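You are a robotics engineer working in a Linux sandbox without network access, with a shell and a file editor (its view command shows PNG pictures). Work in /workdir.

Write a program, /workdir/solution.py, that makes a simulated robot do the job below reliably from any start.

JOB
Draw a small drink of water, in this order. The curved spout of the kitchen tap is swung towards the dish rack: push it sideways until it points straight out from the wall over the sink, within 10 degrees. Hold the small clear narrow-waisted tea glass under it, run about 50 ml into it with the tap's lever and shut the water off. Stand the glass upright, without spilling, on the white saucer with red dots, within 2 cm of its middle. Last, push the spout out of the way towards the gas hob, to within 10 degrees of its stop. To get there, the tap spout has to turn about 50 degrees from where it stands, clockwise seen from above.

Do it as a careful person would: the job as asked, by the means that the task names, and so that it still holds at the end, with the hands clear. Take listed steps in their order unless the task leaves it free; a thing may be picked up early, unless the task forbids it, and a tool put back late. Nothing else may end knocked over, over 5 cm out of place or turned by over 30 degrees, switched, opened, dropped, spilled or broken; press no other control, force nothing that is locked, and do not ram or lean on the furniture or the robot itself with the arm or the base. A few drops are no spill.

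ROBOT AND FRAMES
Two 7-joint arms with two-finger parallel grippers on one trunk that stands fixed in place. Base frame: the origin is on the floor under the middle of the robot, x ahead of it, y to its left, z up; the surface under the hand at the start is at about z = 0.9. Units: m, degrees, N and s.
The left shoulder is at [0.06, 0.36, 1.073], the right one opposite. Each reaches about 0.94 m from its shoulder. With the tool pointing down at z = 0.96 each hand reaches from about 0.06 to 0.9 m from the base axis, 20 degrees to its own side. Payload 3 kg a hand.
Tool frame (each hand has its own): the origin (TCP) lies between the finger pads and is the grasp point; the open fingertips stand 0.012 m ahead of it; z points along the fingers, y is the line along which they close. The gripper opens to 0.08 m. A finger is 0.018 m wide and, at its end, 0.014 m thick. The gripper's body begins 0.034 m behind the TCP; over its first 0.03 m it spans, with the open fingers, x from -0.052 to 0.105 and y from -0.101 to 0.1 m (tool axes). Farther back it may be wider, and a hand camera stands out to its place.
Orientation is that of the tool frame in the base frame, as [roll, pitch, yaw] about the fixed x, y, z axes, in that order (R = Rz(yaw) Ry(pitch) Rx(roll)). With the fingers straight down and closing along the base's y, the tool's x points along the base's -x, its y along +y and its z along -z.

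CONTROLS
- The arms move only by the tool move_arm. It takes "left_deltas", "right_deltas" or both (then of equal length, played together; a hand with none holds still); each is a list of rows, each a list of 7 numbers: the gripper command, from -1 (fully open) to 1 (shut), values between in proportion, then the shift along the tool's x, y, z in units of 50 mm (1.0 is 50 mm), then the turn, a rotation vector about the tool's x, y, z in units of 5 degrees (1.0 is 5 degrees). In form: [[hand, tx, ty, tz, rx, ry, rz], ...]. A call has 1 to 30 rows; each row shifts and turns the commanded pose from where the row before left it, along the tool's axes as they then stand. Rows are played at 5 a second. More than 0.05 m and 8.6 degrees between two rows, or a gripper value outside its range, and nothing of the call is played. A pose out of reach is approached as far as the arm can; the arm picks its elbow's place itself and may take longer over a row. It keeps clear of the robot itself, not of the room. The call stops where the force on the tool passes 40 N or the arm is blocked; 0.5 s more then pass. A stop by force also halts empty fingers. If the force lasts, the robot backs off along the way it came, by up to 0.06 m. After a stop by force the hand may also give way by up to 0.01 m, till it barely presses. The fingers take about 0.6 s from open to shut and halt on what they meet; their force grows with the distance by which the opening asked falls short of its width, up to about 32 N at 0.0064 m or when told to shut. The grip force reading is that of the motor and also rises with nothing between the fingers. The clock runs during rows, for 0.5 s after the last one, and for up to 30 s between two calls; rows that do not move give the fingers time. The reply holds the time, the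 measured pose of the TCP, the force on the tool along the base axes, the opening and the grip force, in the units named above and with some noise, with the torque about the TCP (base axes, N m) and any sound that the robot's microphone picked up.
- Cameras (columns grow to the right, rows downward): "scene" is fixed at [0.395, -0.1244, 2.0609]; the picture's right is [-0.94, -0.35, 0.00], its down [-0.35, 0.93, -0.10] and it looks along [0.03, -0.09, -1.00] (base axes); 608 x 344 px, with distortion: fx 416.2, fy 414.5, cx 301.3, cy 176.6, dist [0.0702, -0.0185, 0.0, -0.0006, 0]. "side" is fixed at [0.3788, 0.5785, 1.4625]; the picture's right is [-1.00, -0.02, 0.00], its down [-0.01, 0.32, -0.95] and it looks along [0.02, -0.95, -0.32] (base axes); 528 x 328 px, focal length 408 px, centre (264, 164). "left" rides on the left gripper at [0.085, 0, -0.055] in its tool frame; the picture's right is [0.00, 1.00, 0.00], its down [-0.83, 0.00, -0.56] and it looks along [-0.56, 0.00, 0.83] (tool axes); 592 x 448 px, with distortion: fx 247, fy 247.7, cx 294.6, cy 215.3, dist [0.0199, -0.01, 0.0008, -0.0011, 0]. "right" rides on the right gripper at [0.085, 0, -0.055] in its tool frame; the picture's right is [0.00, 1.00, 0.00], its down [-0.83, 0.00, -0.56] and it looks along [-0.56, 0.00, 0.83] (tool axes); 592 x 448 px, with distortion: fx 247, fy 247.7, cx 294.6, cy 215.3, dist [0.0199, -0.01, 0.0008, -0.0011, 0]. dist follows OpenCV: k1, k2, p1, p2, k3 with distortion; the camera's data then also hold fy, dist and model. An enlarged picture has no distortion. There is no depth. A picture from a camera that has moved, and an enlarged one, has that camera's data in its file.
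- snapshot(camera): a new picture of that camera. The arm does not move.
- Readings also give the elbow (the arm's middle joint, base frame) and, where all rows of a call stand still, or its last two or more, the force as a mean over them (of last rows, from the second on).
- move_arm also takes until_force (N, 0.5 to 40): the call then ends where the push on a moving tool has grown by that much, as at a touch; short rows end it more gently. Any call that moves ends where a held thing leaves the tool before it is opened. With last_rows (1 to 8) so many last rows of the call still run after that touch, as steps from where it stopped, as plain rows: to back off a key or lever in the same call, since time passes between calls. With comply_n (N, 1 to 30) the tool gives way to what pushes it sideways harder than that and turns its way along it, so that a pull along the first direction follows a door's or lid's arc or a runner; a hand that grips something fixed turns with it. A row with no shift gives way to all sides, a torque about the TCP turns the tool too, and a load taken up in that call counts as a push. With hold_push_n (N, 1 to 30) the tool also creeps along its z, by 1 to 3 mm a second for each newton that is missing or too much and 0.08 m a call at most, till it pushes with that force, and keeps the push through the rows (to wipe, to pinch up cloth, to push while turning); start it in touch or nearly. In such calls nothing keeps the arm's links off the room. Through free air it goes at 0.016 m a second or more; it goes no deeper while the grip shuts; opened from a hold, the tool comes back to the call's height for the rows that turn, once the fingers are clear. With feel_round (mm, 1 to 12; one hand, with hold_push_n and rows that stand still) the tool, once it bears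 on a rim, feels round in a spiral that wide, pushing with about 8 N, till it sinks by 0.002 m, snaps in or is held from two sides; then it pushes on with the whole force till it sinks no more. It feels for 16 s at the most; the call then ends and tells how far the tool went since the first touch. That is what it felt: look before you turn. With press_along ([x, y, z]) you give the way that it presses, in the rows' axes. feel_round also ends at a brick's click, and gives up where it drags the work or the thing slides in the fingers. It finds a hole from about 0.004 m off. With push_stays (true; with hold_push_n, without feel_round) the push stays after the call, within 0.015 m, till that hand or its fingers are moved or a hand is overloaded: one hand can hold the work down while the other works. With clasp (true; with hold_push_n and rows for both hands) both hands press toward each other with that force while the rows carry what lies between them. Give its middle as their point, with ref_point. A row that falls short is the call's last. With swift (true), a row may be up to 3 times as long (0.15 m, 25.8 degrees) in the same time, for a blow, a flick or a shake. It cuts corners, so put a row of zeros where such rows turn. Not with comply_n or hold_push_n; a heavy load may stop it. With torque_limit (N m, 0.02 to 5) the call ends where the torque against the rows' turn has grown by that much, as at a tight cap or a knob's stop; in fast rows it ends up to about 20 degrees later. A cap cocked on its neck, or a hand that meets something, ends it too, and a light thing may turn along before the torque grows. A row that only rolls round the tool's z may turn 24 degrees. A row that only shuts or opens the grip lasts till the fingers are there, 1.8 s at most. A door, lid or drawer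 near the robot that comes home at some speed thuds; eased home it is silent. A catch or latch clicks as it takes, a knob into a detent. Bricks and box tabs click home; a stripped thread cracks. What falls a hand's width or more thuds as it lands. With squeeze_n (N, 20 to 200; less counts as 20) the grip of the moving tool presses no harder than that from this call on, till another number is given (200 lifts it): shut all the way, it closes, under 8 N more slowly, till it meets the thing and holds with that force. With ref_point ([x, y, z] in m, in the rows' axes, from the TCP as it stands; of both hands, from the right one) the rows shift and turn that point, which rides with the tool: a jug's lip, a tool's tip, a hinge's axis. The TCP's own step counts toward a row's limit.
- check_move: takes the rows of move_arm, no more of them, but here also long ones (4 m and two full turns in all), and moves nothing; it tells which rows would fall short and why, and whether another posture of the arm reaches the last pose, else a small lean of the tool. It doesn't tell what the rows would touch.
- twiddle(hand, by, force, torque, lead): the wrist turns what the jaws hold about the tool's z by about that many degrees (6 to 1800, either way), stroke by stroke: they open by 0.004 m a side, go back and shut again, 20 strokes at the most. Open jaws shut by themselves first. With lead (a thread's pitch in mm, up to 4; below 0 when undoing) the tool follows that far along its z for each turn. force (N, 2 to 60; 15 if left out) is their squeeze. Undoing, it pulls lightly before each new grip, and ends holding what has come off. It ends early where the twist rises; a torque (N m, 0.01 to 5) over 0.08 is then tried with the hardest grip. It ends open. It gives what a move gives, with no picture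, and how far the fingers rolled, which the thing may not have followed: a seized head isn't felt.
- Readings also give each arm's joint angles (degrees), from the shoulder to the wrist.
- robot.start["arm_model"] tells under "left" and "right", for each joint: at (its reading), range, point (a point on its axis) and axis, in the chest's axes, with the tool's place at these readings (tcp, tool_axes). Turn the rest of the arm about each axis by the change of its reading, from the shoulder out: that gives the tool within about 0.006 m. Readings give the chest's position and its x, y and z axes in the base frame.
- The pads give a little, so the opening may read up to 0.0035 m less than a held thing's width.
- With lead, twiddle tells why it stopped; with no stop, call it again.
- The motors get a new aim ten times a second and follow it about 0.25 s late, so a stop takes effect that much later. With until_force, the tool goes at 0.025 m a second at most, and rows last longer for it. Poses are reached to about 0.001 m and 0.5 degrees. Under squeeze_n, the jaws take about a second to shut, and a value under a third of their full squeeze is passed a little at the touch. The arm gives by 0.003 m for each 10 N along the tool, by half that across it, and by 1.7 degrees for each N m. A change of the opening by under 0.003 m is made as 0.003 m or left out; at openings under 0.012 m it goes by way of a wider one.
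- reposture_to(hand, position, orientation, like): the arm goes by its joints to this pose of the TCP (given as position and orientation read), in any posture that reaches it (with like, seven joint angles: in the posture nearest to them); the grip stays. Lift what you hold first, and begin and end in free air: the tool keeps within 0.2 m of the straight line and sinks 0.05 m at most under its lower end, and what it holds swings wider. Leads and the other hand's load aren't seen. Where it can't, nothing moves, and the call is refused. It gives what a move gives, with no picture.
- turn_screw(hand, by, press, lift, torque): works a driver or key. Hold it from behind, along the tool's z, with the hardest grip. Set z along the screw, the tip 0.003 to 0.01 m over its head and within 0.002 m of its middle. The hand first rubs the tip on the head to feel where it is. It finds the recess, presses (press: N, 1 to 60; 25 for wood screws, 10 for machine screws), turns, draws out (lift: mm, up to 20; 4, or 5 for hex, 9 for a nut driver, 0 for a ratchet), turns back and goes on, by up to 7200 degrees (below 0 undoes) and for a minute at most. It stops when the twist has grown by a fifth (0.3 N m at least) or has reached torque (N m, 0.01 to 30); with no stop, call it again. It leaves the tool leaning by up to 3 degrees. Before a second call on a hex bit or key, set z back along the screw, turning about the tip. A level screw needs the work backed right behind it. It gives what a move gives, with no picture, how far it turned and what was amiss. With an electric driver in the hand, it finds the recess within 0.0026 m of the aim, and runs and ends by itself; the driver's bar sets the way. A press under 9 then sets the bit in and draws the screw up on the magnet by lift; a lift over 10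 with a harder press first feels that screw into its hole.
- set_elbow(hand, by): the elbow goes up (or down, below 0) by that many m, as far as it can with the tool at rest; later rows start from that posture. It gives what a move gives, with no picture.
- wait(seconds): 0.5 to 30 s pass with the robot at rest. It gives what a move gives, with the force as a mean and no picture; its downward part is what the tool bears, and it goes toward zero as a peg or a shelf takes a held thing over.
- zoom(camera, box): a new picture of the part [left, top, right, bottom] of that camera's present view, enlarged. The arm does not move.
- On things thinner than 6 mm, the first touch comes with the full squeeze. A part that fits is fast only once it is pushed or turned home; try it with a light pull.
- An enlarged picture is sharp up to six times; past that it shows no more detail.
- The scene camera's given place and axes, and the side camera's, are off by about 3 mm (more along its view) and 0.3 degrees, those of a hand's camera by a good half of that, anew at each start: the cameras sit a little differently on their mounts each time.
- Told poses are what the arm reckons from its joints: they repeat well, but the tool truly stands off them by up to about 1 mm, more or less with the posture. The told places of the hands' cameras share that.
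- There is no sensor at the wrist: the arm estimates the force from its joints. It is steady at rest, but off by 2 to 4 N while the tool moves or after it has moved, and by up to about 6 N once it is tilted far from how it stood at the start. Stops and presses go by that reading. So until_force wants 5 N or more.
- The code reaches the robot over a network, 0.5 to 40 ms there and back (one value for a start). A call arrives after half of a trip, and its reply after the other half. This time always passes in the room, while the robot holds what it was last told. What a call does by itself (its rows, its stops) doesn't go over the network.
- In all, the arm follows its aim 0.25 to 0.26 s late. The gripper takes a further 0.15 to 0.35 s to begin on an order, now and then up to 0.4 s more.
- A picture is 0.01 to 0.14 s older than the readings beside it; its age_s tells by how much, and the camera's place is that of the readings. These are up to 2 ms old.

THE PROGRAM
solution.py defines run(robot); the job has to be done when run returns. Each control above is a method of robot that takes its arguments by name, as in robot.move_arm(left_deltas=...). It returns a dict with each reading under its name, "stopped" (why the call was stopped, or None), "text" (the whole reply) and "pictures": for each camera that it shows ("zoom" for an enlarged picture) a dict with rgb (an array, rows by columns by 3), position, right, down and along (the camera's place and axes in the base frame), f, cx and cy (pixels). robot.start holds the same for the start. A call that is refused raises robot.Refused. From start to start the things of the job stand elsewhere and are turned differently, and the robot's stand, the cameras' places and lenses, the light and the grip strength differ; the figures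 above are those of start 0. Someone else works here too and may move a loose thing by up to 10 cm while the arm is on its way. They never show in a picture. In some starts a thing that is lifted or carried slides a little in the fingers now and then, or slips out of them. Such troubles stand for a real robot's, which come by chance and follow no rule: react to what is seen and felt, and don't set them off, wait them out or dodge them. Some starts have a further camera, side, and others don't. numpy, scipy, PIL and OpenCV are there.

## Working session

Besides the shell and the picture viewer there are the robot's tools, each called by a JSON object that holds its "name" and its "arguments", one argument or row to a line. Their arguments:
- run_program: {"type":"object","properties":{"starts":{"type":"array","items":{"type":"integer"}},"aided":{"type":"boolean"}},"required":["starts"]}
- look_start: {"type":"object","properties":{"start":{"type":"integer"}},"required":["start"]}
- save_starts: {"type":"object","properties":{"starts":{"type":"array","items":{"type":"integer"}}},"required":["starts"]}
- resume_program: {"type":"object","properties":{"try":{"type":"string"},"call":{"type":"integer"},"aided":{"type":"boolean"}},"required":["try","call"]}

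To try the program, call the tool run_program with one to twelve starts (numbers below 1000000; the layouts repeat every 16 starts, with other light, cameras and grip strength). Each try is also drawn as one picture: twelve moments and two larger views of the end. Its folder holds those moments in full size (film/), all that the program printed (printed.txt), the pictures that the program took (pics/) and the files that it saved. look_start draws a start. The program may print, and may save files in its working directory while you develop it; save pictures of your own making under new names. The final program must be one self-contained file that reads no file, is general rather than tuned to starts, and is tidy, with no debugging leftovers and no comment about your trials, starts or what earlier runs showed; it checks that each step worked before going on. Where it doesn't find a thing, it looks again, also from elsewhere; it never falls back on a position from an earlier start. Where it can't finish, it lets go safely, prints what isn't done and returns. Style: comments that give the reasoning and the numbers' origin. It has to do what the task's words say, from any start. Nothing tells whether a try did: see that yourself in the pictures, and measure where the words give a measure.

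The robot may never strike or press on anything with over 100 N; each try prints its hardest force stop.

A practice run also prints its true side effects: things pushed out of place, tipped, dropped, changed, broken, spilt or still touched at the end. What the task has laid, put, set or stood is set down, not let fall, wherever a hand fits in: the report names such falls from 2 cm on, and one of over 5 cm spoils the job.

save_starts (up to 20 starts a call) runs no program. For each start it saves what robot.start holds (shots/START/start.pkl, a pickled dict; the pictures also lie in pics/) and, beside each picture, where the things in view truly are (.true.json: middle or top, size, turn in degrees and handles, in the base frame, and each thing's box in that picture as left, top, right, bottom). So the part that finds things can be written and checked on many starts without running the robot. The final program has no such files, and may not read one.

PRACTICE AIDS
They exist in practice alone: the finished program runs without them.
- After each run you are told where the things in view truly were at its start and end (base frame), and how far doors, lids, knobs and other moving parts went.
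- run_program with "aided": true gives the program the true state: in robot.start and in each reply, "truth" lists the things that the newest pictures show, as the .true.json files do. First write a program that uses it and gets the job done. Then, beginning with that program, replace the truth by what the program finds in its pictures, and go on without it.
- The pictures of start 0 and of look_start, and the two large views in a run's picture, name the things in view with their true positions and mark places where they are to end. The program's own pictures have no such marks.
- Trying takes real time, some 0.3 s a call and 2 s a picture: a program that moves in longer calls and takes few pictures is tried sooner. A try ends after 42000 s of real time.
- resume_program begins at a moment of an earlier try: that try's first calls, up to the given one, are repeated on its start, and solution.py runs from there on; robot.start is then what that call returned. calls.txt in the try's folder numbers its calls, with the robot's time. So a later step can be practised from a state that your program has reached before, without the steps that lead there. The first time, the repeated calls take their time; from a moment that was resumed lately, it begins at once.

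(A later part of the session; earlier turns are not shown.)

```bash
cd /workdir && ls && wc -l src/*.py && cat build.sh && cat src/a_head.py src/e_job.py
```

```text
build.sh
dev.py
exp.py
exp2.py
kin.py
lib0.py
mock.py
mont.py
pics
plan_dev.py
runmock.py
runs
shots
sight.py
solution.py
src
start0
t1.py
t10.py
t11.py
t12.py
t2.py
t20.py
t21.py
t22.py
t3.py
t4.py
t5.py
t6.py
t7.py
t8.py
t9.py
v
x_pour.py
   69 src/a_head.py
  177 src/b_arm.py
  203 src/c_motion.py
  240 src/d_sight.py
   55 src/dbg.py
  424 src/e_job.py
 1168 total
#!/bin/bash
cd /workdir; cat src/a_head.py src/b_arm.py src/d_sight.py src/c_motion.py src/e_job.py > solution.py
if [ "$1" != final ]; then cat src/dbg.py $1 >> solution.py; fi
"""Draw 50 ml of water at the kitchen tap and serve it on the saucer.

The tap's lever is on the right, beyond the left arm's reach, and so are the glass and the saucer.
So the right hand swings the spout, fetches the glass by its rim and passes it to the left hand,
which holds it by the waist under the spout while the right works the lever. Then the right takes
it back, stands it on the saucer and swings the spout away.

Everything is found with the hand cameras. Lengths are in m and angles in degrees.
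"""
import cv2
import numpy as np
from scipy.optimize import least_squares
from scipy.spatial import KDTree
from scipy.spatial.transform import Rotation
from scipy.stats import theilslopes

UP = np.array([0.0, 0.0, 1.0])
OPEN = 0.08

# The kitchen's fittings, measured in pictures. Its frame has the origin on the floor under the
# spout's pivot, x towards the wall and y towards the hob. Where it lies is found anew each time.
COUNTER_Z, FRONT_X = 0.9, -0.5
SINK_XY, SINK_R, SINK_Z = np.array([-0.2355, -0.029]), 0.183, 0.891  # its visible, rounded edge
FURNITURE = np.array([  # boxes: x from, x to, y from, y to, z from, z to
    [-2.00, -0.50, -2.000, -0.385, 0.000, 0.900],    # side counter
    [0.070, 0.500, -2.000, 2.000, 0.000, 3.000],     # back wall
    [-0.26, 0.100, -2.000, -0.084, 1.385, 3.000],    # wall cupboard, with handles
    [-2.00, 0.100, -2.000, -0.640, 1.385, 3.000],    # side cupboards
    [-2.00, 0.100, -2.000, -0.800, 0.900, 1.385],    # side shelf
    [-0.22, 0.060, -0.800, -0.370, 0.900, 1.025],    # dish rack
    [-0.20, -0.08, -0.530, -0.390, 0.900, 1.110],    # its spoons
    [-0.41, -0.25, -0.830, -0.670, 0.900, 1.020],    # bowls
    [-0.75, -0.50, -0.850, -0.650, 0.900, 1.030],    # tall glasses
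    [-0.165, -0.075, -0.345, -0.255, 0.900, 1.000],  # jar
    [-0.03, 0.060, -0.300, -0.100, 0.900, 0.955],    # caddy
    [-0.03, 0.045, -0.185, -0.125, 0.900, 1.075],    # soap pump
    [-0.07, 0.050, 0.200, 0.320, 0.900, 1.150],      # flower pot
    [-0.47, -0.29, 0.220, 0.440, 0.900, 0.955],      # cloth
    [-0.50, 0.050, 0.440, 2.000, 0.900, 0.980],      # hob
    [-0.50, 0.050, 0.520, 2.000, 0.900, 1.150],      # its pots
    [-0.25, 0.100, 0.520, 2.000, 1.150, 3.000],      # the open window sash above them
    [-0.50, 0.100, 0.780, 2.000, 1.150, 3.000],
])
WORKTOP = np.array([-0.60, -0.18, -0.65, -0.15, 0.900, 0.990])  # where glass and saucer may be
SLEEVE = np.array([(0.177, 1.065), (0.167, 1.125)])  # the spout's mint sleeve: reach and z of its ends
SLEEVE_R, OUTLET_REACH, OUTLET_Z = 0.014, 0.183, 1.047
SPOUT_STOP = -35                       # on the hob's side; 0 is straight out
LEVER_HINGE = (-0.012, -0.066, 0.960)  # the lever lifts about y
LEVER_GRIP = (-0.085, -0.073, 0.972)   # 14 mm in from its tip

# The glass's outline (heights over its foot, and radii): foot, belly, waist and gilt rim.
GLASS_HEIGHTS, GLASS_RADII = (0.0, 0.022, 0.050, 0.086), (0.0178, 0.0238, 0.0187, 0.0262)
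WAIST_H, RIM_H, RIM_R, GLASS_WALL = GLASS_HEIGHTS[2], GLASS_HEIGHTS[3], GLASS_RADII[3], 0.002
EMPTY_LEVEL, DRINK_ML = 0.011, 50  # the water starts on top of the thick foot
GAUGE = 0.85  # measured by volume, the glass holds this share of what its outline suggests
LEVELS = np.arange(0.008, 0.072, 0.0005)  # the heights at which the water is looked for
DOTS_R, DOTS_Z, SAUCER_R = 0.0412, 0.912, 0.05  # the saucer's ring of dots, and its edge


class Failed(Exception):
    """A step can't be done; the text says why."""


class NoWay(Failed):
    """No posture gets there clear of the room; nothing has moved."""


class Dropped(Failed):
    """The glass has left the hand."""


# ---------------------------------------------------------------- the job

class Job:
    # The hands meet over the sink, 0.12 m in front of the spout, low enough to go on under it.
    MEETING = (-0.305, -0.05, 0.95 + RIM_H)
    LEFT_TOOL = (-95, 10)  # from the hob's side; its camera hangs in the sink, under the glass
    RIGHT_HEADING = 85     # facing the left hand
    RIM_GRIP = 0.008       # the right hand's TCP under the rim
    SPACING = 0.029        # between the two TCPs: half a finger, a fingertip and 5 mm to spare
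    SQUEEZE = 30

    def __init__(self, robot):
        self.body = Body(robot)
        self.left, self.right = self.body.left, self.body.right
        self.kitchen = None
        self.holder = None  # the arm that holds the glass
        self.held = None    # the rim's middle and the glass's axis, in that arm's tool frame
        self.saucer = None
        self.filled = False
        # The cameras sit a few millimetres off their told places; the rim shows by how much.
        self.height_error = None       # of the right camera
        self.left_error = np.zeros(3)  # of the left camera against the right one

    # ------------------------------------------------------------ finding

    def find_kitchen(self):
        """Find the sink and the spout; if they aren't in view, turn the right hand to look round."""
        pictures = [Picture(self.body.robot.start["pictures"][side]) for side in ("left", "right")]
        place, rot = self.right.pose
        for yaw in (35, -35, None):
            sink, kitchen_yaw = find_sink(pictures), find_yaw(pictures)
            if sink is not None and kitchen_yaw is not None:
                kitchen = Kitchen(sink - turn(UP, kitchen_yaw)[:2, :2] @ SINK_XY, kitchen_yaw)
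                # The sleeve shows on its circle only if the frame is right, so this checks both.
                angles = [a for a in (find_spout(p, kitchen) for p in pictures) if a is not None]
                if angles:
                    kitchen.spout_angle = np.median(angles)
                    self.kitchen = self.body.kitchen = kitchen
                    return
            if yaw is not None:
                self.right.move((place - [0.05, 0, 0], turn(UP, yaw) @ rot))
                pictures += [self.body.look(self.right), self.body.look(self.left)]
        raise Failed("the sink and the tap are not to be seen")

    def see_spout(self):
        """Measure the spout's angle from where the right hand is, or else from above the sink."""
        kitchen = self.kitchen
        angle = find_spout(self.body.look(self.right), kitchen)
        if angle is None:
            self.right.travel([[(kitchen.at(-0.38, y, 1.2), kitchen.tool(0, 70))] for y in (-0.1, -0.2)])
            angle = find_spout(self.body.look(self.right), kitchen)
        if angle is None:
            raise Failed("the spout is not to be seen")
        kitchen.spout_angle = angle
        return angle

    def survey(self, find, z, name):
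        """Look over the worktop from one place after another till find sees its thing."""
        kitchen = self.kitchen
        for x, y in ((-0.45, -0.40), (-0.36, -0.36), (-0.54, -0.48), (-0.40, -0.52), (-0.46, -0.22)):
            try:
                self.right.travel([[(kitchen.at(x, y, 1.19), kitchen.tool(heading, 90))]
                                   for heading in (0, 20, -20)])
            except NoWay:
                continue
            found = find(self.body.look(self.right), kitchen.at(-0.42, -0.42, z), 0.28)
            if found is not None:
                return found
        raise Failed(f"{name} is not to be seen")

    def see_glass(self, near, within=0.03):
        """The rim's middle and the glass's axis, seen from close by; or None."""
        picture = self.body.look(self.right)
        picture.place -= (self.height_error or 0) * UP
        rim = find_rim(picture, near, within)
        return fit_rim(picture, near if rim is None else rim)

    def see_saucer(self):
        """Look for the saucer round its last place, and note where it is. Returns the success."""
        seen = find_saucer(self.body.look(self.right), self.saucer, 0.15)
        if seen is not None:
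            self.saucer = seen
        return seen is not None

    # ------------------------------------------------------------ the glass in a hand

    def note_glass(self, rim, axis):
        place, rot = self.holder.pose
        self.held = rot.T @ (rim - place), rot.T @ axis

    def glass(self):
        place, rot = self.holder.pose
        return place + rot @ self.held[0], rot @ self.held[1]

    def holding_at(self, rim, heading):
        """The holder's pose that has the glass upright with its rim at a point."""
        offset, axis = self.held
        nominal = self.kitchen.tool(heading, 90 if self.holder is self.right else 0)
        rot = Rotation.align_vectors([UP, nominal[:, 1]], [axis, [0, 1, 0]], [np.inf, 1])[0].as_matrix()
        return rim - rot @ offset, rot

    def rim_grip(self, rim, heading, dip):
        return rim - self.RIM_GRIP * UP, self.kitchen.tool(heading, dip)

    def check_hold(self):
        """See how the glass sits in the hand now, for it may have slid."""
        seen = self.see_glass(self.glass()[0])
        if seen is not None:
            self.note_glass(*seen)

    def close_on_glass(self, arm):
        """Shut a hand on the glass, which is 0.037 to 0.054 wide; open it again if it isn't there."""
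        arm.has_glass = 0.033 < arm.grip(0, squeeze_n=self.SQUEEZE) < 0.058
        if not arm.has_glass:
            arm.grip(OPEN)
        return arm.has_glass

    def take_by_rim(self, rim, way):
        """From above the glass, go down round its rim and grip. The rim is looked at anew before
        each stage, in case the glass was moved. Returns the rim as last seen, and the success."""
        right, rot = self.right, way[0][1]
        right.grip(OPEN)
        for height in (0.03, 0.0, None):  # at 0.03 the fingertips are just above the rim
            seen = self.see_glass(rim, 0.12 if height else 0.03)
            if seen is None or np.linalg.norm(seen[0] - rim) > (0.02 if height else 0.006):
                break
            rim, axis = seen
            if height == 0 and self.height_error is None:
                # This is the first close look, and the glass still stands on the counter.
                self.height_error = np.clip(rim[2] - COUNTER_Z - RIM_H, -0.008, 0.008)
                rim = rim - self.height_error * UP
            if height is None:
                if self.close_on_glass(right):
                    self.holder = right
                    self.note_glass(rim, axis)
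                    return rim, True
            else:
                place = rim - self.RIM_GRIP * UP
                if self.holder is self.left:
                    place[2] = max(place[2], self.left.pose[0][2] + self.SPACING)
                if right.glide((place + height * UP, rot), speed=0.05, until_force=12):
                    break
        right.move((np.r_[right.aim[0][:2], way[0][0][2]], rot), speed=0.08)
        return None if seen is None else seen[0], False

    # ------------------------------------------------------------ steps

    def park_left(self):
        kitchen = self.kitchen
        self.left.travel([[(kitchen.at(x, 0.27, 1.14), kitchen.tool(heading, 30))]
                          for x in (-0.32, -0.38) for heading in (-95, -70)])

    def swing_spout(self, goal):
        """Cage the sleeve between the open fingers and walk it round the pivot, so that one
        finger pushes it sideways. The hand dips, to keep its body under the arch."""
        kitchen, right = self.kitchen, self.right
        for attempt in range(4):
            start = kitchen.spout_angle
            if abs(start - goal) < 3:
                return
            # Jaws 0.05 apart leave the sleeve 0.011 of play, which is 3.7 degrees at its reach.
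            end = goal + np.sign(goal - start) * 3.7
            shares = np.linspace(0, 1, int(abs(end - start) / 2.5) + 2)
            angles = np.r_[start + shares * (end - start), goal]
            ways = []
            for skew, dip in ((25, 28), (10, 28), (25, 38), (10, 38), (35, 38)):
                # Left of the sink the hand stays turned to the right shoulder, by that skew.
                arc = [(kitchen.on_spout(a, 0.171, 1.11),
                        kitchen.tool(a + skew * np.clip(1 - a / 50, 0, 1), dip)) for a in angles]
                ways.append([backed(arc[0], 0.06), *arc, backed(arc[-1], 0.07)])
            right.grip(0.05)
            way = right.travel(ways, "spout")
            if abs(self.see_spout() - start) > 2.5 or np.linalg.norm(right.aim[0] - way[0][0]) > 0.001:
                continue
            if not right.glide(way[1], speed=0.06, until_force=15):
                right.play(way[2:-1])
            right.move(backed(right.aim, 0.07), speed=0.1)
            self.see_spout()
        if abs(kitchen.spout_angle - goal) > 6:
            raise Failed(f"the spout stands {kitchen.spout_angle - goal:.0f} degrees off")

    def pick_glass(self, rim=None):
        """Take the glass from where it stands, in a posture that can also bring it to the left."""
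        for attempt in range(5):
            if rim is None:
                rim = self.survey(find_rim, COUNTER_Z + RIM_H, "the glass")
            ways = []
            for dip in (80, 74):
                for heading in (30, 0, 60, 90, -30, 120, 150):
                    grip = self.rim_grip(rim, heading, dip)
                    ways.append([raised(grip, 0.07), grip, raised(grip, 0.05),
                                 self.rim_grip(self.kitchen.at(*self.MEETING), self.RIGHT_HEADING, dip)])
            rim, taken = self.take_by_rim(rim, self.right.travel(ways))
            if taken:
                self.right.move(raised(self.right.aim, 0.05), speed=0.06)
                self.check_hold()
                return
        raise Failed("the glass can't be gripped")

    def pass_to_left(self):
        kitchen, left, right = self.kitchen, self.left, self.right
        meeting, rot = kitchen.at(*self.MEETING), kitchen.tool(*self.LEFT_TOOL)
        right.move(self.holding_at(meeting, self.RIGHT_HEADING), speed=0.12)
        self.check_hold()
        right.move(self.holding_at(meeting, self.RIGHT_HEADING), speed=0.05)
        waist = (meeting - (RIM_H - WAIST_H) * UP, rot)
        left.grip(OPEN)
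        left.travel([[backed(waist, 0.1), waist, (self.under_spout() - (RIM_H - WAIST_H) * UP, rot)]], "handover")
        for attempt in range(3):
            self.check_hold()
            rim, axis = self.glass()
            depth = max(RIM_H - WAIST_H, rim[2] - right.pose[0][2] + self.SPACING) + 0.002 * attempt
            waist = (rim - depth * axis, rot)
            left.move(backed(waist, 0.04), speed=0.08)  # any closer, the hand hides the rim
            seen = find_rim(self.body.look(left), rim, 0.012)
            if seen is not None:
                self.left_error = seen - rim
            if not left.glide(waist, speed=0.03, until_force=10) and self.close_on_glass(left):
                break
            left.move(backed(left.aim, 0.05), speed=0.05)
        else:
            raise Failed("the left hand can't grip the glass")
        self.holder = left
        self.note_glass(rim, axis)
        right.grip(OPEN)
        right.move(raised(right.aim, 0.06), speed=0.08)
        self.check_hold()
        right.move((right.aim[0] + kitchen.axes @ [-0.03, -0.13, 0.02], right.aim[1]))

    def under_spout(self):
        """The rim's place for filling: 25 mm under the outlet, too close for splashes."""
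        return self.kitchen.on_spout(self.kitchen.spout_angle, OUTLET_REACH, OUTLET_Z - 0.025)

    def fill_glass(self):
        kitchen, left, right = self.kitchen, self.left, self.right
        pose = self.holding_at(self.under_spout(), self.LEFT_TOOL[0])
        left.move((np.r_[left.aim[0][:2], pose[0][2]], pose[1]), pose, speed=0.06)
        # The hand comes from above and the rack's side, clear of the glass and the soap pump.
        pinch = (kitchen.at(*LEVER_GRIP), turn(kitchen.axes[:, 0], 30) @ kitchen.tool(0, 70))
        right.grip(0.04)
        right.travel([[backed(pinch, 0.06), pinch]])
        right.move(pinch, speed=0.05)
        # The tool gives way while the jaws shut, so that it centres itself on the rod.
        width = right.grip(0, squeeze_n=self.SQUEEZE, comply_n=5)
        right.aim = shut = right.pose
        try:
            if not 0.009 < width < 0.02:
                raise Failed("the lever is not between the fingers")
            try:
                self.run_water(shut)
            finally:
                self.shut_water(shut)
        finally:
            right.grip(0.04)
            right.move(backed(right.aim, 0.06), speed=0.08)
        right.retrace()

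    def lever_pose(self, shut, angle):
        hinge, swing = self.kitchen.at(*LEVER_HINGE), turn(self.kitchen.axes[:, 1], angle)
        return hinge + swing @ (shut[0] - hinge), swing @ shut[1]

    def view_water(self):
        rim, axis = self.glass()
        return unroll_glass(self.body.look(self.left), rim + self.left_error, axis)

    def run_water(self, shut):
        """Lift the lever to a trickle and watch the level. Half a newton of water is lost in the
        joints' friction, so it can't be weighed."""
        # The tap begins to run at about 2 degrees and gains some 2 ml/s with each further one.
        for angle in np.arange(4.5, 14, 1.5):
            self.right.play([self.lever_pose(shut, angle)] * 2)
            before, times, amounts = self.view_water(), [], []
            for second in range(40):
                now = self.body.call("wait", seconds=0.5)["t"]
                after = self.view_water()
                level, before = rising_level(before, after), after
                if level is not None:
                    times.append(now)
                    amounts.append(millilitres(level))
                if len(amounts) < 3:
                    if second >= 3:
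                        break
                    continue
                # A line through the readings by medians isn't misled by a splash.
                flow, offset = theilslopes(amounts, times, method="joint")[:2]
                missing = DRINK_ML - (offset + flow * now)
                if missing < 2 * max(flow, 0):
                    # Hold on for what is missing; shutting takes 0.5 s from the call.
                    rows = int(5 * (missing / max(flow, 0.1) - 0.5) + 0.5)
                    self.right.play([self.right.aim] * max(rows, 0) + [self.lever_pose(shut, -1)])
                    self.filled = True
                    return
                if len(amounts) >= 6 and flow < 1.2:
                    break
        raise Failed("no water is seen to rise in the glass")

    def shut_water(self, shut):
        """Press the lever home, a little further each time, till it is there and the water rests."""
        right = self.right
        for angle in (-1, -2, -3.5, -5):
            right.play([self.lever_pose(shut, angle)])
            if right.pose[0][2] - shut[0][2] < 0.0008:  # 0.6 degrees of the lever
                self.body.call("wait", seconds=1)
                before = self.view_water()
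                self.body.call("wait", seconds=0.5)
                if rising_level(before, self.view_water()) is None:
                    return
        raise Failed("the water still seems to run")

    def pass_to_right(self):
        kitchen, left, right = self.kitchen, self.left, self.right
        self.saucer = self.survey(find_saucer, DOTS_Z, "the saucer")
        rim = kitchen.at(*self.MEETING)
        pose = self.holding_at(rim, self.LEFT_TOOL[0])
        left.move((np.r_[pose[0][:2], left.aim[0][2]], pose[1]), pose, speed=0.06)
        for attempt in range(3):
            ways = []
            for dip in (80, 74):
                grip = self.rim_grip(rim, self.RIGHT_HEADING, dip)
                for heading in (60, 30, 90, 0, 120):
                    served = self.rim_grip(self.saucer + (RIM_H + 0.005) * UP, heading, dip)
                    ways.append([raised(grip, 0.06), grip, raised(served, 0.045), served])
            seen, taken = self.take_by_rim(rim, right.travel(ways, "handover"))
            if taken:
                left.grip(OPEN)
                left.move(backed(left.aim, 0.1), speed=0.08)
                self.check_hold()
                return
            rim = rim if seen is None else seen
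        raise Failed("the right hand can't take the glass back")

    def carry_over(self, spot, height):
        """Carry the glass upright by rows till its foot is that high over a spot on the counter."""
        rim = spot + RIM_H * UP
        way = self.right.choose([[self.holding_at(rim + h * UP, heading) for h in (height, 0.005)]
                                 for heading in (60, 30, 90, 0, 120, -30, 150)])
        if way is None:
            raise NoWay("the right arm finds no clear way with the glass")
        self.right.move(way[0], speed=0.1, spin=25)
        self.check_hold()

    def touch_down(self):
        """Lower the glass till it stands: the last 15 mm at 8 mm/s, so that the stop is gentle."""
        arm = self.holder
        height = self.glass()[0][2] - RIM_H - COUNTER_Z
        arm.glide(raised(arm.aim, 0.02 - height), speed=0.04, until_force=8)
        height = self.glass()[0][2] - RIM_H - COUNTER_Z
        arm.play([raised(arm.aim, -h) for h in np.arange(0.0016, height + 0.008, 0.0016)], until_force=6)

    def release(self):
        """Open the hand round the standing glass and draw it away; returns the rim's place."""
        arm, rim = self.holder, self.glass()[0]
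        arm.grip(OPEN)
        self.holder = None
        arm.move(raised(arm.aim, 0.06) if arm is self.right else backed(arm.aim, 0.07), speed=0.06)
        return rim

    def hover_over_saucer(self):
        """Bring the glass over the saucer, which may have been moved since it was last seen."""
        for shift in ((0, 0), (-0.04, -0.08), (-0.08, 0.02), (0.05, -0.07), (0, 0.08)):
            try:
                self.carry_over(self.saucer + self.kitchen.axes[:, :2] @ shift, 0.05)
            except NoWay:
                continue
            if self.see_saucer():
                break
        else:
            raise Failed("the saucer is not to be seen")
        for attempt in range(3):
            if self.off_saucer(self.glass()[0]) < 0.002:
                return
            self.carry_over(self.saucer, 0.04)
            self.see_saucer()

    def off_saucer(self, rim):
        return np.linalg.norm((rim - self.saucer)[:2])

    def serve(self):
        """Stand the glass on the saucer. 12 mm off the middle leave room for the eye's error."""
        for attempt in range(5):
            self.hover_over_saucer()
            self.touch_down()
            if not self.see_saucer() and attempt == 0 or self.off_saucer(self.glass()[0]) > 0.01:
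                self.right.move(raised(self.right.aim, 0.045), speed=0.05)
                continue
            seen = self.see_glass(self.release(), 0.06)
            if seen is None or seen[1][2] < np.cos(np.radians(15)):
                raise Failed("the glass doesn't stand upright")
            if self.see_saucer() and self.off_saucer(seen[0]) < 0.012:
                return
            self.pick_glass(seen[0])
        raise Failed("the glass doesn't come to stand in the saucer's middle")

    def clear_spout(self):
        self.park_left()
        self.swing_spout(SPOUT_STOP + 4)

    def draw_drink(self):
        """Fetch, fill and serve the glass. If it slips out and still stands, take it up again."""
        for attempt in range(3):
            try:
                self.pick_glass()
                if not self.filled:
                    self.pass_to_left()
                    self.fill_glass()
                    self.pass_to_right()
                self.serve()
                return
            except Dropped as trouble:
                print(f"Trouble: {trouble}; looking for it.")
                self.release()
                self.park_left()
        raise Failed("the glass keeps slipping out")


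def run(robot):
    job = Job(robot)
    job.find_kitchen()
    job.park_left()
    job.swing_spout(0)
    job.draw_drink()
    job.clear_spout()
```

```bash
cd /workdir && cat src/b_arm.py src/c_motion.py
```

```text
# ---------------------------------------------------------------- geometry

def turn(axis, degrees):
    return Rotation.from_rotvec(np.radians(degrees) * np.asarray(axis, float)).as_matrix()


def angle_between(a, b):
    return np.degrees(Rotation.from_matrix(a.T @ b).magnitude())


def blend(a, b, shares):
    """Poses on the straight way from pose a to pose b."""
    spin = Rotation.from_matrix(a[1].T @ b[1]).as_rotvec()
    return [(a[0] + s * (b[0] - a[0]), a[1] @ Rotation.from_rotvec(s * spin).as_matrix())
            for s in shares]


def backed(pose, distance):
    """The pose drawn back along the fingers."""
    return pose[0] - distance * pose[1][:, 2], pose[1]


def raised(pose, height):
    return pose[0] + height * UP, pose[1]


class Kitchen:
    """The kitchen's frame in the base frame, and what stands in the arms' way."""

    def __init__(self, tap_xy, yaw):
        self.origin = np.array([*tap_xy, 0.0])
        self.axes = turn(UP, yaw)
        self.spout_angle = None

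    def at(self, x, y, z):
        return self.origin + self.axes @ [x, y, z]

    def local(self, points):
        return (points - self.origin) @ self.axes

    def tool(self, heading, dip):
        """Tool axes with the fingers along a heading (0: to the wall, 90: to the hob), dipping
        below the level; they close level, and the camera is on the lower side."""
        return (self.axes @ turn(UP, heading) @ turn([0, 1, 0], dip - 90)
                @ np.diag([-1.0, 1.0, -1.0]))

    def on_spout(self, angle, reach, z):
        """A point in the spout's plane; angle 0 is straight out, the rack's side is positive."""
        a = np.radians(angle)
        return self.at(-reach * np.cos(a), -reach * np.sin(a), z)

    def tap_balls(self):
        """The tap as balls: column, half-round arch, sleeve and lever."""
        line = [(0.0, z) for z in np.arange(0.92, 1.11, 0.02)]
        line += [(0.084 * (1 - np.cos(a)), 1.115 + 0.084 * np.sin(a)) for a in np.linspace(0, 3, 14)]
        line += [(0.170, 1.11), (0.174, 1.09), (0.177, 1.07), (0.180, 1.055)]
        points = [self.on_spout(self.spout_angle, *p) for p in line]
        points += [self.at(-0.012 - 0.088 * s, -0.066 - 0.008 * s, 0.96 + 0.014 * s)
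                   for s in np.linspace(0, 1, 6)]
        return np.array(points), np.r_[[0.026] * 3, [0.013] * (len(line) - 7), [0.017] * 4, [0.007] * 6]

    def clearance(self, points, radii, working):
        """Free space round each ball (..., 3) to the furniture."""
        p = self.local(points)
        free = np.full(p.shape[:-1], np.inf)
        for box in FURNITURE if working else [*FURNITURE, WORKTOP]:
            outside = p - np.clip(p, box[::2], box[1::2])
            free = np.minimum(free, np.einsum("...i,...i", outside, outside))
        free = np.sqrt(free)
        # The counter is open over the sink and ends at its front edge.
        past_edge = np.maximum(SINK_R - np.linalg.norm(p[..., :2] - SINK_XY, axis=-1), FRONT_X - p[..., 0])
        free = np.minimum(free, np.hypot(np.maximum(past_edge, 0), np.maximum(p[..., 2] - COUNTER_Z, 0)))
        return free - radii


def gaps(points, radii, others, other_radii):
    """Free space round each ball (..., M, 3) to the nearest of some other balls (..., K, 3)."""
    squares = ((points ** 2).sum(-1)[..., None] + (others ** 2).sum(-1)[..., None, :]
               - 2 * points @ np.swapaxes(others, -1, -2))
    return (np.sqrt(np.maximum(squares, 0)) - other_radii).min(-1) - radii


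class Chain:
    """One arm's kinematics, from robot.start, for many postures at once (rows of q, radians)."""

    # The hand as balls (x, y, z, radius in the tool frame): the open fingers, the body
    # (0.2 wide, from 0.034 behind the TCP), the camera, the block opposite it and the last link.
    HAND = np.array([(0, y, z, 0.013) for y in (-0.047, 0.047) for z in (0.0, -0.02)]
                    + [(0, y, z, r) for y in np.linspace(-0.078, 0.078, 5)
                       for z, r in ((-0.056, 0.024), (-0.08, 0.028))]
                    + [(0.085, 0, -0.055, 0.025), (0.06, 0, -0.09, 0.02), (-0.037, 0, -0.058, 0.018)]
                    + [(0, 0, -0.125, 0.05)] + [(0, 0, z, 0.046) for z in (-0.16, -0.2, -0.24)])
    FINGERS = 4
    # Links, wrist first: 5 + 7 balls of wrist and forearm, 2 of the elbow, 9 from there down.
    RADII = np.r_[HAND[:, 3], [0.05] * 5, [0.04] * 3, [0.06] * 4, [0.065] * 2, [0.06] * 4,
                  [0.065] * 2, [0.075] * 3]
    MOVING = len(RADII) - 5

    def __init__(self, start, side):
        model = start["arm_model"][side]
        chest, chest_axes = np.array(start["chest position"]), np.array(start["chest axes"])
        self.q0 = np.radians(model["at"])
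        self.low, self.high = np.radians(model["range"]).T
        self.points = chest + np.array(model["point"]) @ chest_axes
        axes = np.array(model["axis"]) @ chest_axes
        self.axes = axes / np.linalg.norm(axes, axis=1, keepdims=True)
        self.cross = np.cross(np.eye(3), self.axes[:, None, :])
        self.tcp = chest + np.array(model["tcp"]) @ chest_axes
        self.tool = Rotation.from_matrix((np.array(model["tool_axes"]) @ chest_axes).T).as_matrix()

    def forward(self, q):
        """TCP, tool axes, and each joint's point and axis."""
        rot, shift = np.tile(np.eye(3), (len(q), 1, 1)), np.zeros((len(q), 3))
        points, axes = [], []
        for point, axis, cross, angle in zip(self.points, self.axes, self.cross, (q - self.q0).T):
            points.append(rot @ point + shift)
            axes.append(rot @ axis)
            angle = angle[:, None, None]
            rot = rot @ (np.eye(3) + np.sin(angle) * cross + (1 - np.cos(angle)) * (cross @ cross))
            shift = points[-1] - rot @ point
        return rot @ self.tcp + shift, rot @ self.tool, np.stack(points, 1), np.stack(axes, 1)

    def step(self, q, place, rot):
        """The least joint motion towards a pose, which is how the robot follows rows too.
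        Returns the new postures and the error before the step (0.3 m count as a radian)."""
        tcp, tool, points, axes = self.forward(q)
        error = np.c_[place - tcp, 0.3 * Rotation.from_matrix(rot @ tool.transpose(0, 2, 1)).as_rotvec()]
        jac_t = np.concatenate([np.cross(axes, tcp[:, None] - points), 0.3 * axes], 2)
        normal = jac_t.transpose(0, 2, 1) @ jac_t + 2e-5 * np.eye(6)
        change = (jac_t @ np.linalg.solve(normal, error[..., None]))[..., 0]
        change /= np.maximum(1, np.abs(change).max(1, keepdims=True) / 0.4)
        return np.clip(q + change, self.low, self.high), np.linalg.norm(error, axis=1)

    def postures(self, pose, near):
        """Postures that reach a pose: one near the given one, the others with the elbow all round."""
        rng = np.random.default_rng(0)
        middle = (self.low + self.high) / 2
        q = np.vstack([near, near + rng.normal(0, 0.35, (40, 7)),
                       middle + (self.high - self.low) * rng.uniform(-0.35, 0.35, (80, 7))])
        for _ in range(25):
            q, error = self.step(q, *pose)
        q = q[error < 1e-3]
        return q[np.sort(np.unique(np.round(q / 0.15), axis=0, return_index=True)[1])]

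    def follow(self, q, way):
        """The postures (steps, N, 7) through which rows along a way lead, and the worst miss."""
        trace, miss = [q], np.zeros(len(q))
        for a, b in zip(way, way[1:]):
            count = int(max(np.linalg.norm(b[0] - a[0]) / 0.02, angle_between(a[1], b[1]) / 4)) + 1
            for pose in blend(a, b, np.arange(1, count + 1) / count):
                for _ in range(3):
                    q, error = self.step(q, *pose)
                trace.append(q)
                miss = np.maximum(miss, error)
        return np.array(trace), miss

    def balls(self, q):
        """Ball middles that cover the arm; the links' sizes are those of this make of arm."""
        tcp, tool, points, axes = self.forward(q)
        shoulder, upper, elbow, wrist = (points[:, i] for i in (1, 2, 3, 4))
        back = axes[:, 4] * np.sign((axes[:, 4] * (elbow - wrist)).sum(1, keepdims=True))
        links = [wrist + s * axes[:, 5] for s in (-0.04, 0, 0.04, 0.085)]
        links += [(wrist + tcp - 0.207 * tool[:, :, 2]) / 2]
        links += [wrist + 0.075 * axes[:, 5] + s * back for s in (0.07, 0.13, 0.19)]
        links += [wrist + s * back for s in (0.2, 0.26, 0.32, 0.38)]
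        links += [elbow + s * axes[:, 3] for s in (-0.055, 0.055)]
        links += [shoulder + s * (upper - shoulder) for s in (1, 0.8, 0.55, 0.3)]
        links += [shoulder + s * axes[:, 1] for s in (-0.06, 0.06)]
        links += [shoulder - s * UP for s in (0.1, 0.2, 0.3)]
        hand = tcp[:, None] + self.HAND[:, :3] @ tool.transpose(0, 2, 1)
        return np.concatenate([hand, np.stack(links, 1)], 1)

    def margin(self, q):
        """Degrees to the nearest joint limit."""
        return np.degrees(np.minimum(q - self.low, self.high - q).min(-1))


# ---------------------------------------------------------------- moving

class Arm:
    """One arm: its readings, its rows, and the choice of postures that keep clear."""

    def __init__(self, body, side):
        self.body, self.side = body, side
        self.chain = Chain(body.robot.start, side)
        self.opening = min(self.read("grip_width"), OPEN)
        self.aim = self.pose
        self.trail = []  # the postures of the last travel
        self.has_glass = False

    def read(self, name):
        return self.body.latest[f"{self.side}_{name}"]

    @property
    def pose(self):
        return (np.array(self.read("position"), float),
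                Rotation.from_euler("xyz", self.read("orientation"), degrees=True).as_matrix())

    @property
    def q(self):
        return np.radians(self.read("joint angles"))

    def play(self, poses, **options):
        """One row to each pose. Rows count from the commanded pose, so that is tracked here."""
        grip = float(np.clip(1 - 2 * self.opening / OPEN, -1, 1))
        for first in range(0, len(poses), 30):
            rows = []
            for place, rot in poses[first:first + 30]:
                spin = Rotation.from_matrix(self.aim[1].T @ rot).as_rotvec()
                rows.append([grip, *(self.aim[1].T @ (place - self.aim[0]) / 0.05).tolist(),
                             *(np.degrees(spin) / 5).tolist()])
                self.aim = place, rot
            reply = self.body.call("move_arm", **{self.side + "_deltas": rows}, **options)
            if reply["stopped"]:
                self.aim = self.pose
            if self.has_glass and self.read("grip_width") < 0.03:
                raise Dropped("the glass slipped out of the fingers")
            if reply["stopped"]:
                return reply["stopped"]
        return None

    def glide(self, *way, speed=0.2, spin=35, **options):
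        """Go straight from pose to pose, easing in and out of each leg; the top speeds are in
        m/s and degrees/s. Returns why the arm was stopped, or None."""
        poses, last = [], self.aim
        for pose in way:
            seconds = max(np.linalg.norm(pose[0] - last[0]) / speed, angle_between(last[1], pose[1]) / spin)
            count = int(seconds * np.pi / 2 * 5) + 1
            poses += blend(last, pose, (1 - np.cos(np.pi * np.arange(1, count + 1) / count)) / 2)
            last = pose
        return self.play(poses, **options)

    def move(self, *way, **options):
        """Glide through free air, and check that the tool got there."""
        stopped = self.glide(*way, **options)
        miss = np.linalg.norm(self.pose[0] - way[-1][0])
        if stopped or miss > 0.008 or angle_between(self.pose[1], way[-1][1]) > 3:
            self.aim = self.pose
            raise Failed(f"the {self.side} arm fell short ({stopped or 'out of reach'})")

    def grip(self, opening, **options):
        self.opening, self.has_glass = opening, False
        self.play([self.aim] * 2, **options)
        return self.read("grip_width")

    def clearance(self, q, work=None):
        """The least free space round the arm in each posture. At any work the fingers may touch
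        things and the hand may go down among them. "spout" leaves out the tap, which turns along,
        and "handover" the other hand, which is met closer than the balls can tell."""
        chain, kitchen = self.chain, self.body.kitchen
        balls = chain.balls(q.reshape(-1, 7))
        part = slice(chain.FINGERS if work else 0, chain.MOVING)
        hand = slice(0, len(chain.HAND) + 5)
        other = self.body.right if self is self.body.left else self.body.left
        theirs = slice(hand.stop if work == "handover" else 0, None)
        free = [kitchen.clearance(balls[:, part], chain.RADII[part], bool(work)),
                gaps(balls[:, part], chain.RADII[part],
                     other.chain.balls(other.q[None])[0, theirs], chain.RADII[theirs]),
                gaps(balls[:, hand], chain.RADII[hand], balls[:, -9:], chain.RADII[-9:])]
        if work != "spout":
            free.append(gaps(balls[:, part], chain.RADII[part], *kitchen.tap_balls()))
        return np.hstack(free).min(1).reshape(q.shape[:-1])

    def rate(self, q, way, work):
        """How good each posture is to follow a way from: its worst clearance, or its worst joint
        margin with 6 degrees worth 1 cm. More than 3 cm and 18 degrees count for little."""
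        trace, miss = self.chain.follow(q, way)
        margin = self.chain.margin(trace).min(0) / 600
        worst = np.minimum(self.clearance(trace, work).min(0), margin)
        score = np.minimum(worst, 0.03) + 0.1 * np.minimum(margin, 0.06)
        return np.where((miss < 0.002) & (worst > 0.003), score, -1)

    def choose(self, ways, work="reach"):
        """The best of some ways that rows can follow from the present posture; None if none is."""
        scores = [self.rate(self.q[None], [self.aim, *way], work)[0] - 0.0002 * rank
                  for rank, way in enumerate(ways)]
        return ways[np.argmax(scores)] if max(scores) > 0 else None

    def route(self, goal):
        """Joint stations from here to a posture: straight if that is clear, else by a detour."""
        here = self.q
        # Ask for 2.5 cm, or for nearly as much room as the tighter end has.
        wanted = min(0.025, *(self.clearance(np.array([here, goal])) - 0.002))
        shares = np.linspace(0, 1, 16)[:, None, None]

        def lack(via):
            legs = np.vstack([here + shares * (via - here), via + shares * (goal - via)])
            return np.maximum(wanted - self.clearance(legs), 0).sum(0)

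        middle, spread = (here + goal) / 2, np.full(7, 0.4)
        if lack(middle[None])[0] == 0:
            return [goal]
        # Draw stations at random, and draw again round the best of them.
        rng, best, best_cost = np.random.default_rng(0), None, np.inf
        for attempt in range(8):
            via = np.clip(rng.normal(middle, spread, (50, 7)), self.chain.low + 0.1, self.chain.high - 0.1)
            short = lack(via)
            cost = np.linalg.norm(via - here, axis=1) + np.linalg.norm(via - goal, axis=1) + 30 * short
            clear_cost = np.where(short == 0, cost, np.inf)
            if clear_cost.min() < best_cost:
                best, best_cost = via[clear_cost.argmin()], clear_cost.min()
            if best is not None and attempt >= 2:
                return [best, goal]
            elite = via[np.argsort(cost)[:8]]
            middle, spread = elite.mean(0), elite.std(0) + 0.05
        return None

    def travel(self, ways, work="reach"):
        """Go by the joints to the start of the best of some ways, in the posture from which rows
        follow it best, and return that way. Rows alone would let the elbow drift into the room."""
        options = []
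        for rank, way in enumerate(ways):
            q = self.chain.postures(way[0], self.q)
            if len(q):
                score = self.rate(q, way, work)
                price = 0.003 * np.linalg.norm(q - self.q, axis=1) + 0.0002 * rank
                good = (score > 0) & (self.clearance(q) > 0.003)
                options += [(s, goal, way) for s, goal in zip((score - price)[good], q[good])]
        options.sort(key=lambda option: -option[0])
        for attempt in range(3):
            for _, goal, way in options[:8]:
                stations = self.route(goal)
                if stations:
                    self.trail = [self.q, *stations]
                    for station in stations:
                        self.swing(station)
                    self.move(way[0])
                    return way
            if not (options and self.draw_back()):
                break
        raise NoWay(f"the {self.side} arm finds no clear way")

    def retrace(self):
        """Go back through the postures of the last travel, as far as the way is still clear."""
        for goal in reversed(self.trail):
            for station in self.route(goal) or []:
                self.swing(station)

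    def draw_back(self):
        """Joint moves swing the hand wide, so from a tight place rows first take it up and away
        from the wall. Returns whether there was room for that."""
        (place, rot), axes = self.aim, self.body.kitchen.axes
        way = self.choose([[(place + axes @ shift, rot)] for shift in (
            (-0.1, 0, 0.07), (-0.1, -0.05, 0.07), (-0.1, 0.05, 0.07), (-0.1, 0, 0), (0, 0, 0.07))])
        if way:
            self.move(*way)
        return bool(way)

    def swing(self, goal):
        """A joint move, in stages of 45 degrees at most so that it stays on the checked line."""
        here = self.q
        count = int(np.abs(goal - here).max() / np.radians(45)) + 1
        for q in here + np.arange(1, count + 1)[:, None] / count * (goal - here):
            place, rot = (part[0] for part in self.chain.forward(q[None])[:2])
            reply = self.body.call(
                "reposture_to", hand=self.side, position=place.tolist(), like=np.degrees(q).tolist(),
                orientation=Rotation.from_matrix(rot).as_euler("xyz", degrees=True).tolist())
            self.aim = self.pose
            if reply["stopped"]:
                raise Failed(f"the {self.side} arm was stopped ({reply['stopped']})")


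class Body:
    """The robot with its newest readings."""

    def __init__(self, robot):
        self.robot, self.latest = robot, robot.start
        self.kitchen = None
        self.left, self.right = Arm(self, "left"), Arm(self, "right")

    def call(self, name, **arguments):
        reply = getattr(self.robot, name)(**arguments)
        if "left_position" in reply:
            self.latest = reply
        return reply

    def look(self, arm):
        return Picture(self.call("snapshot", camera=arm.side)["pictures"][arm.side])
```

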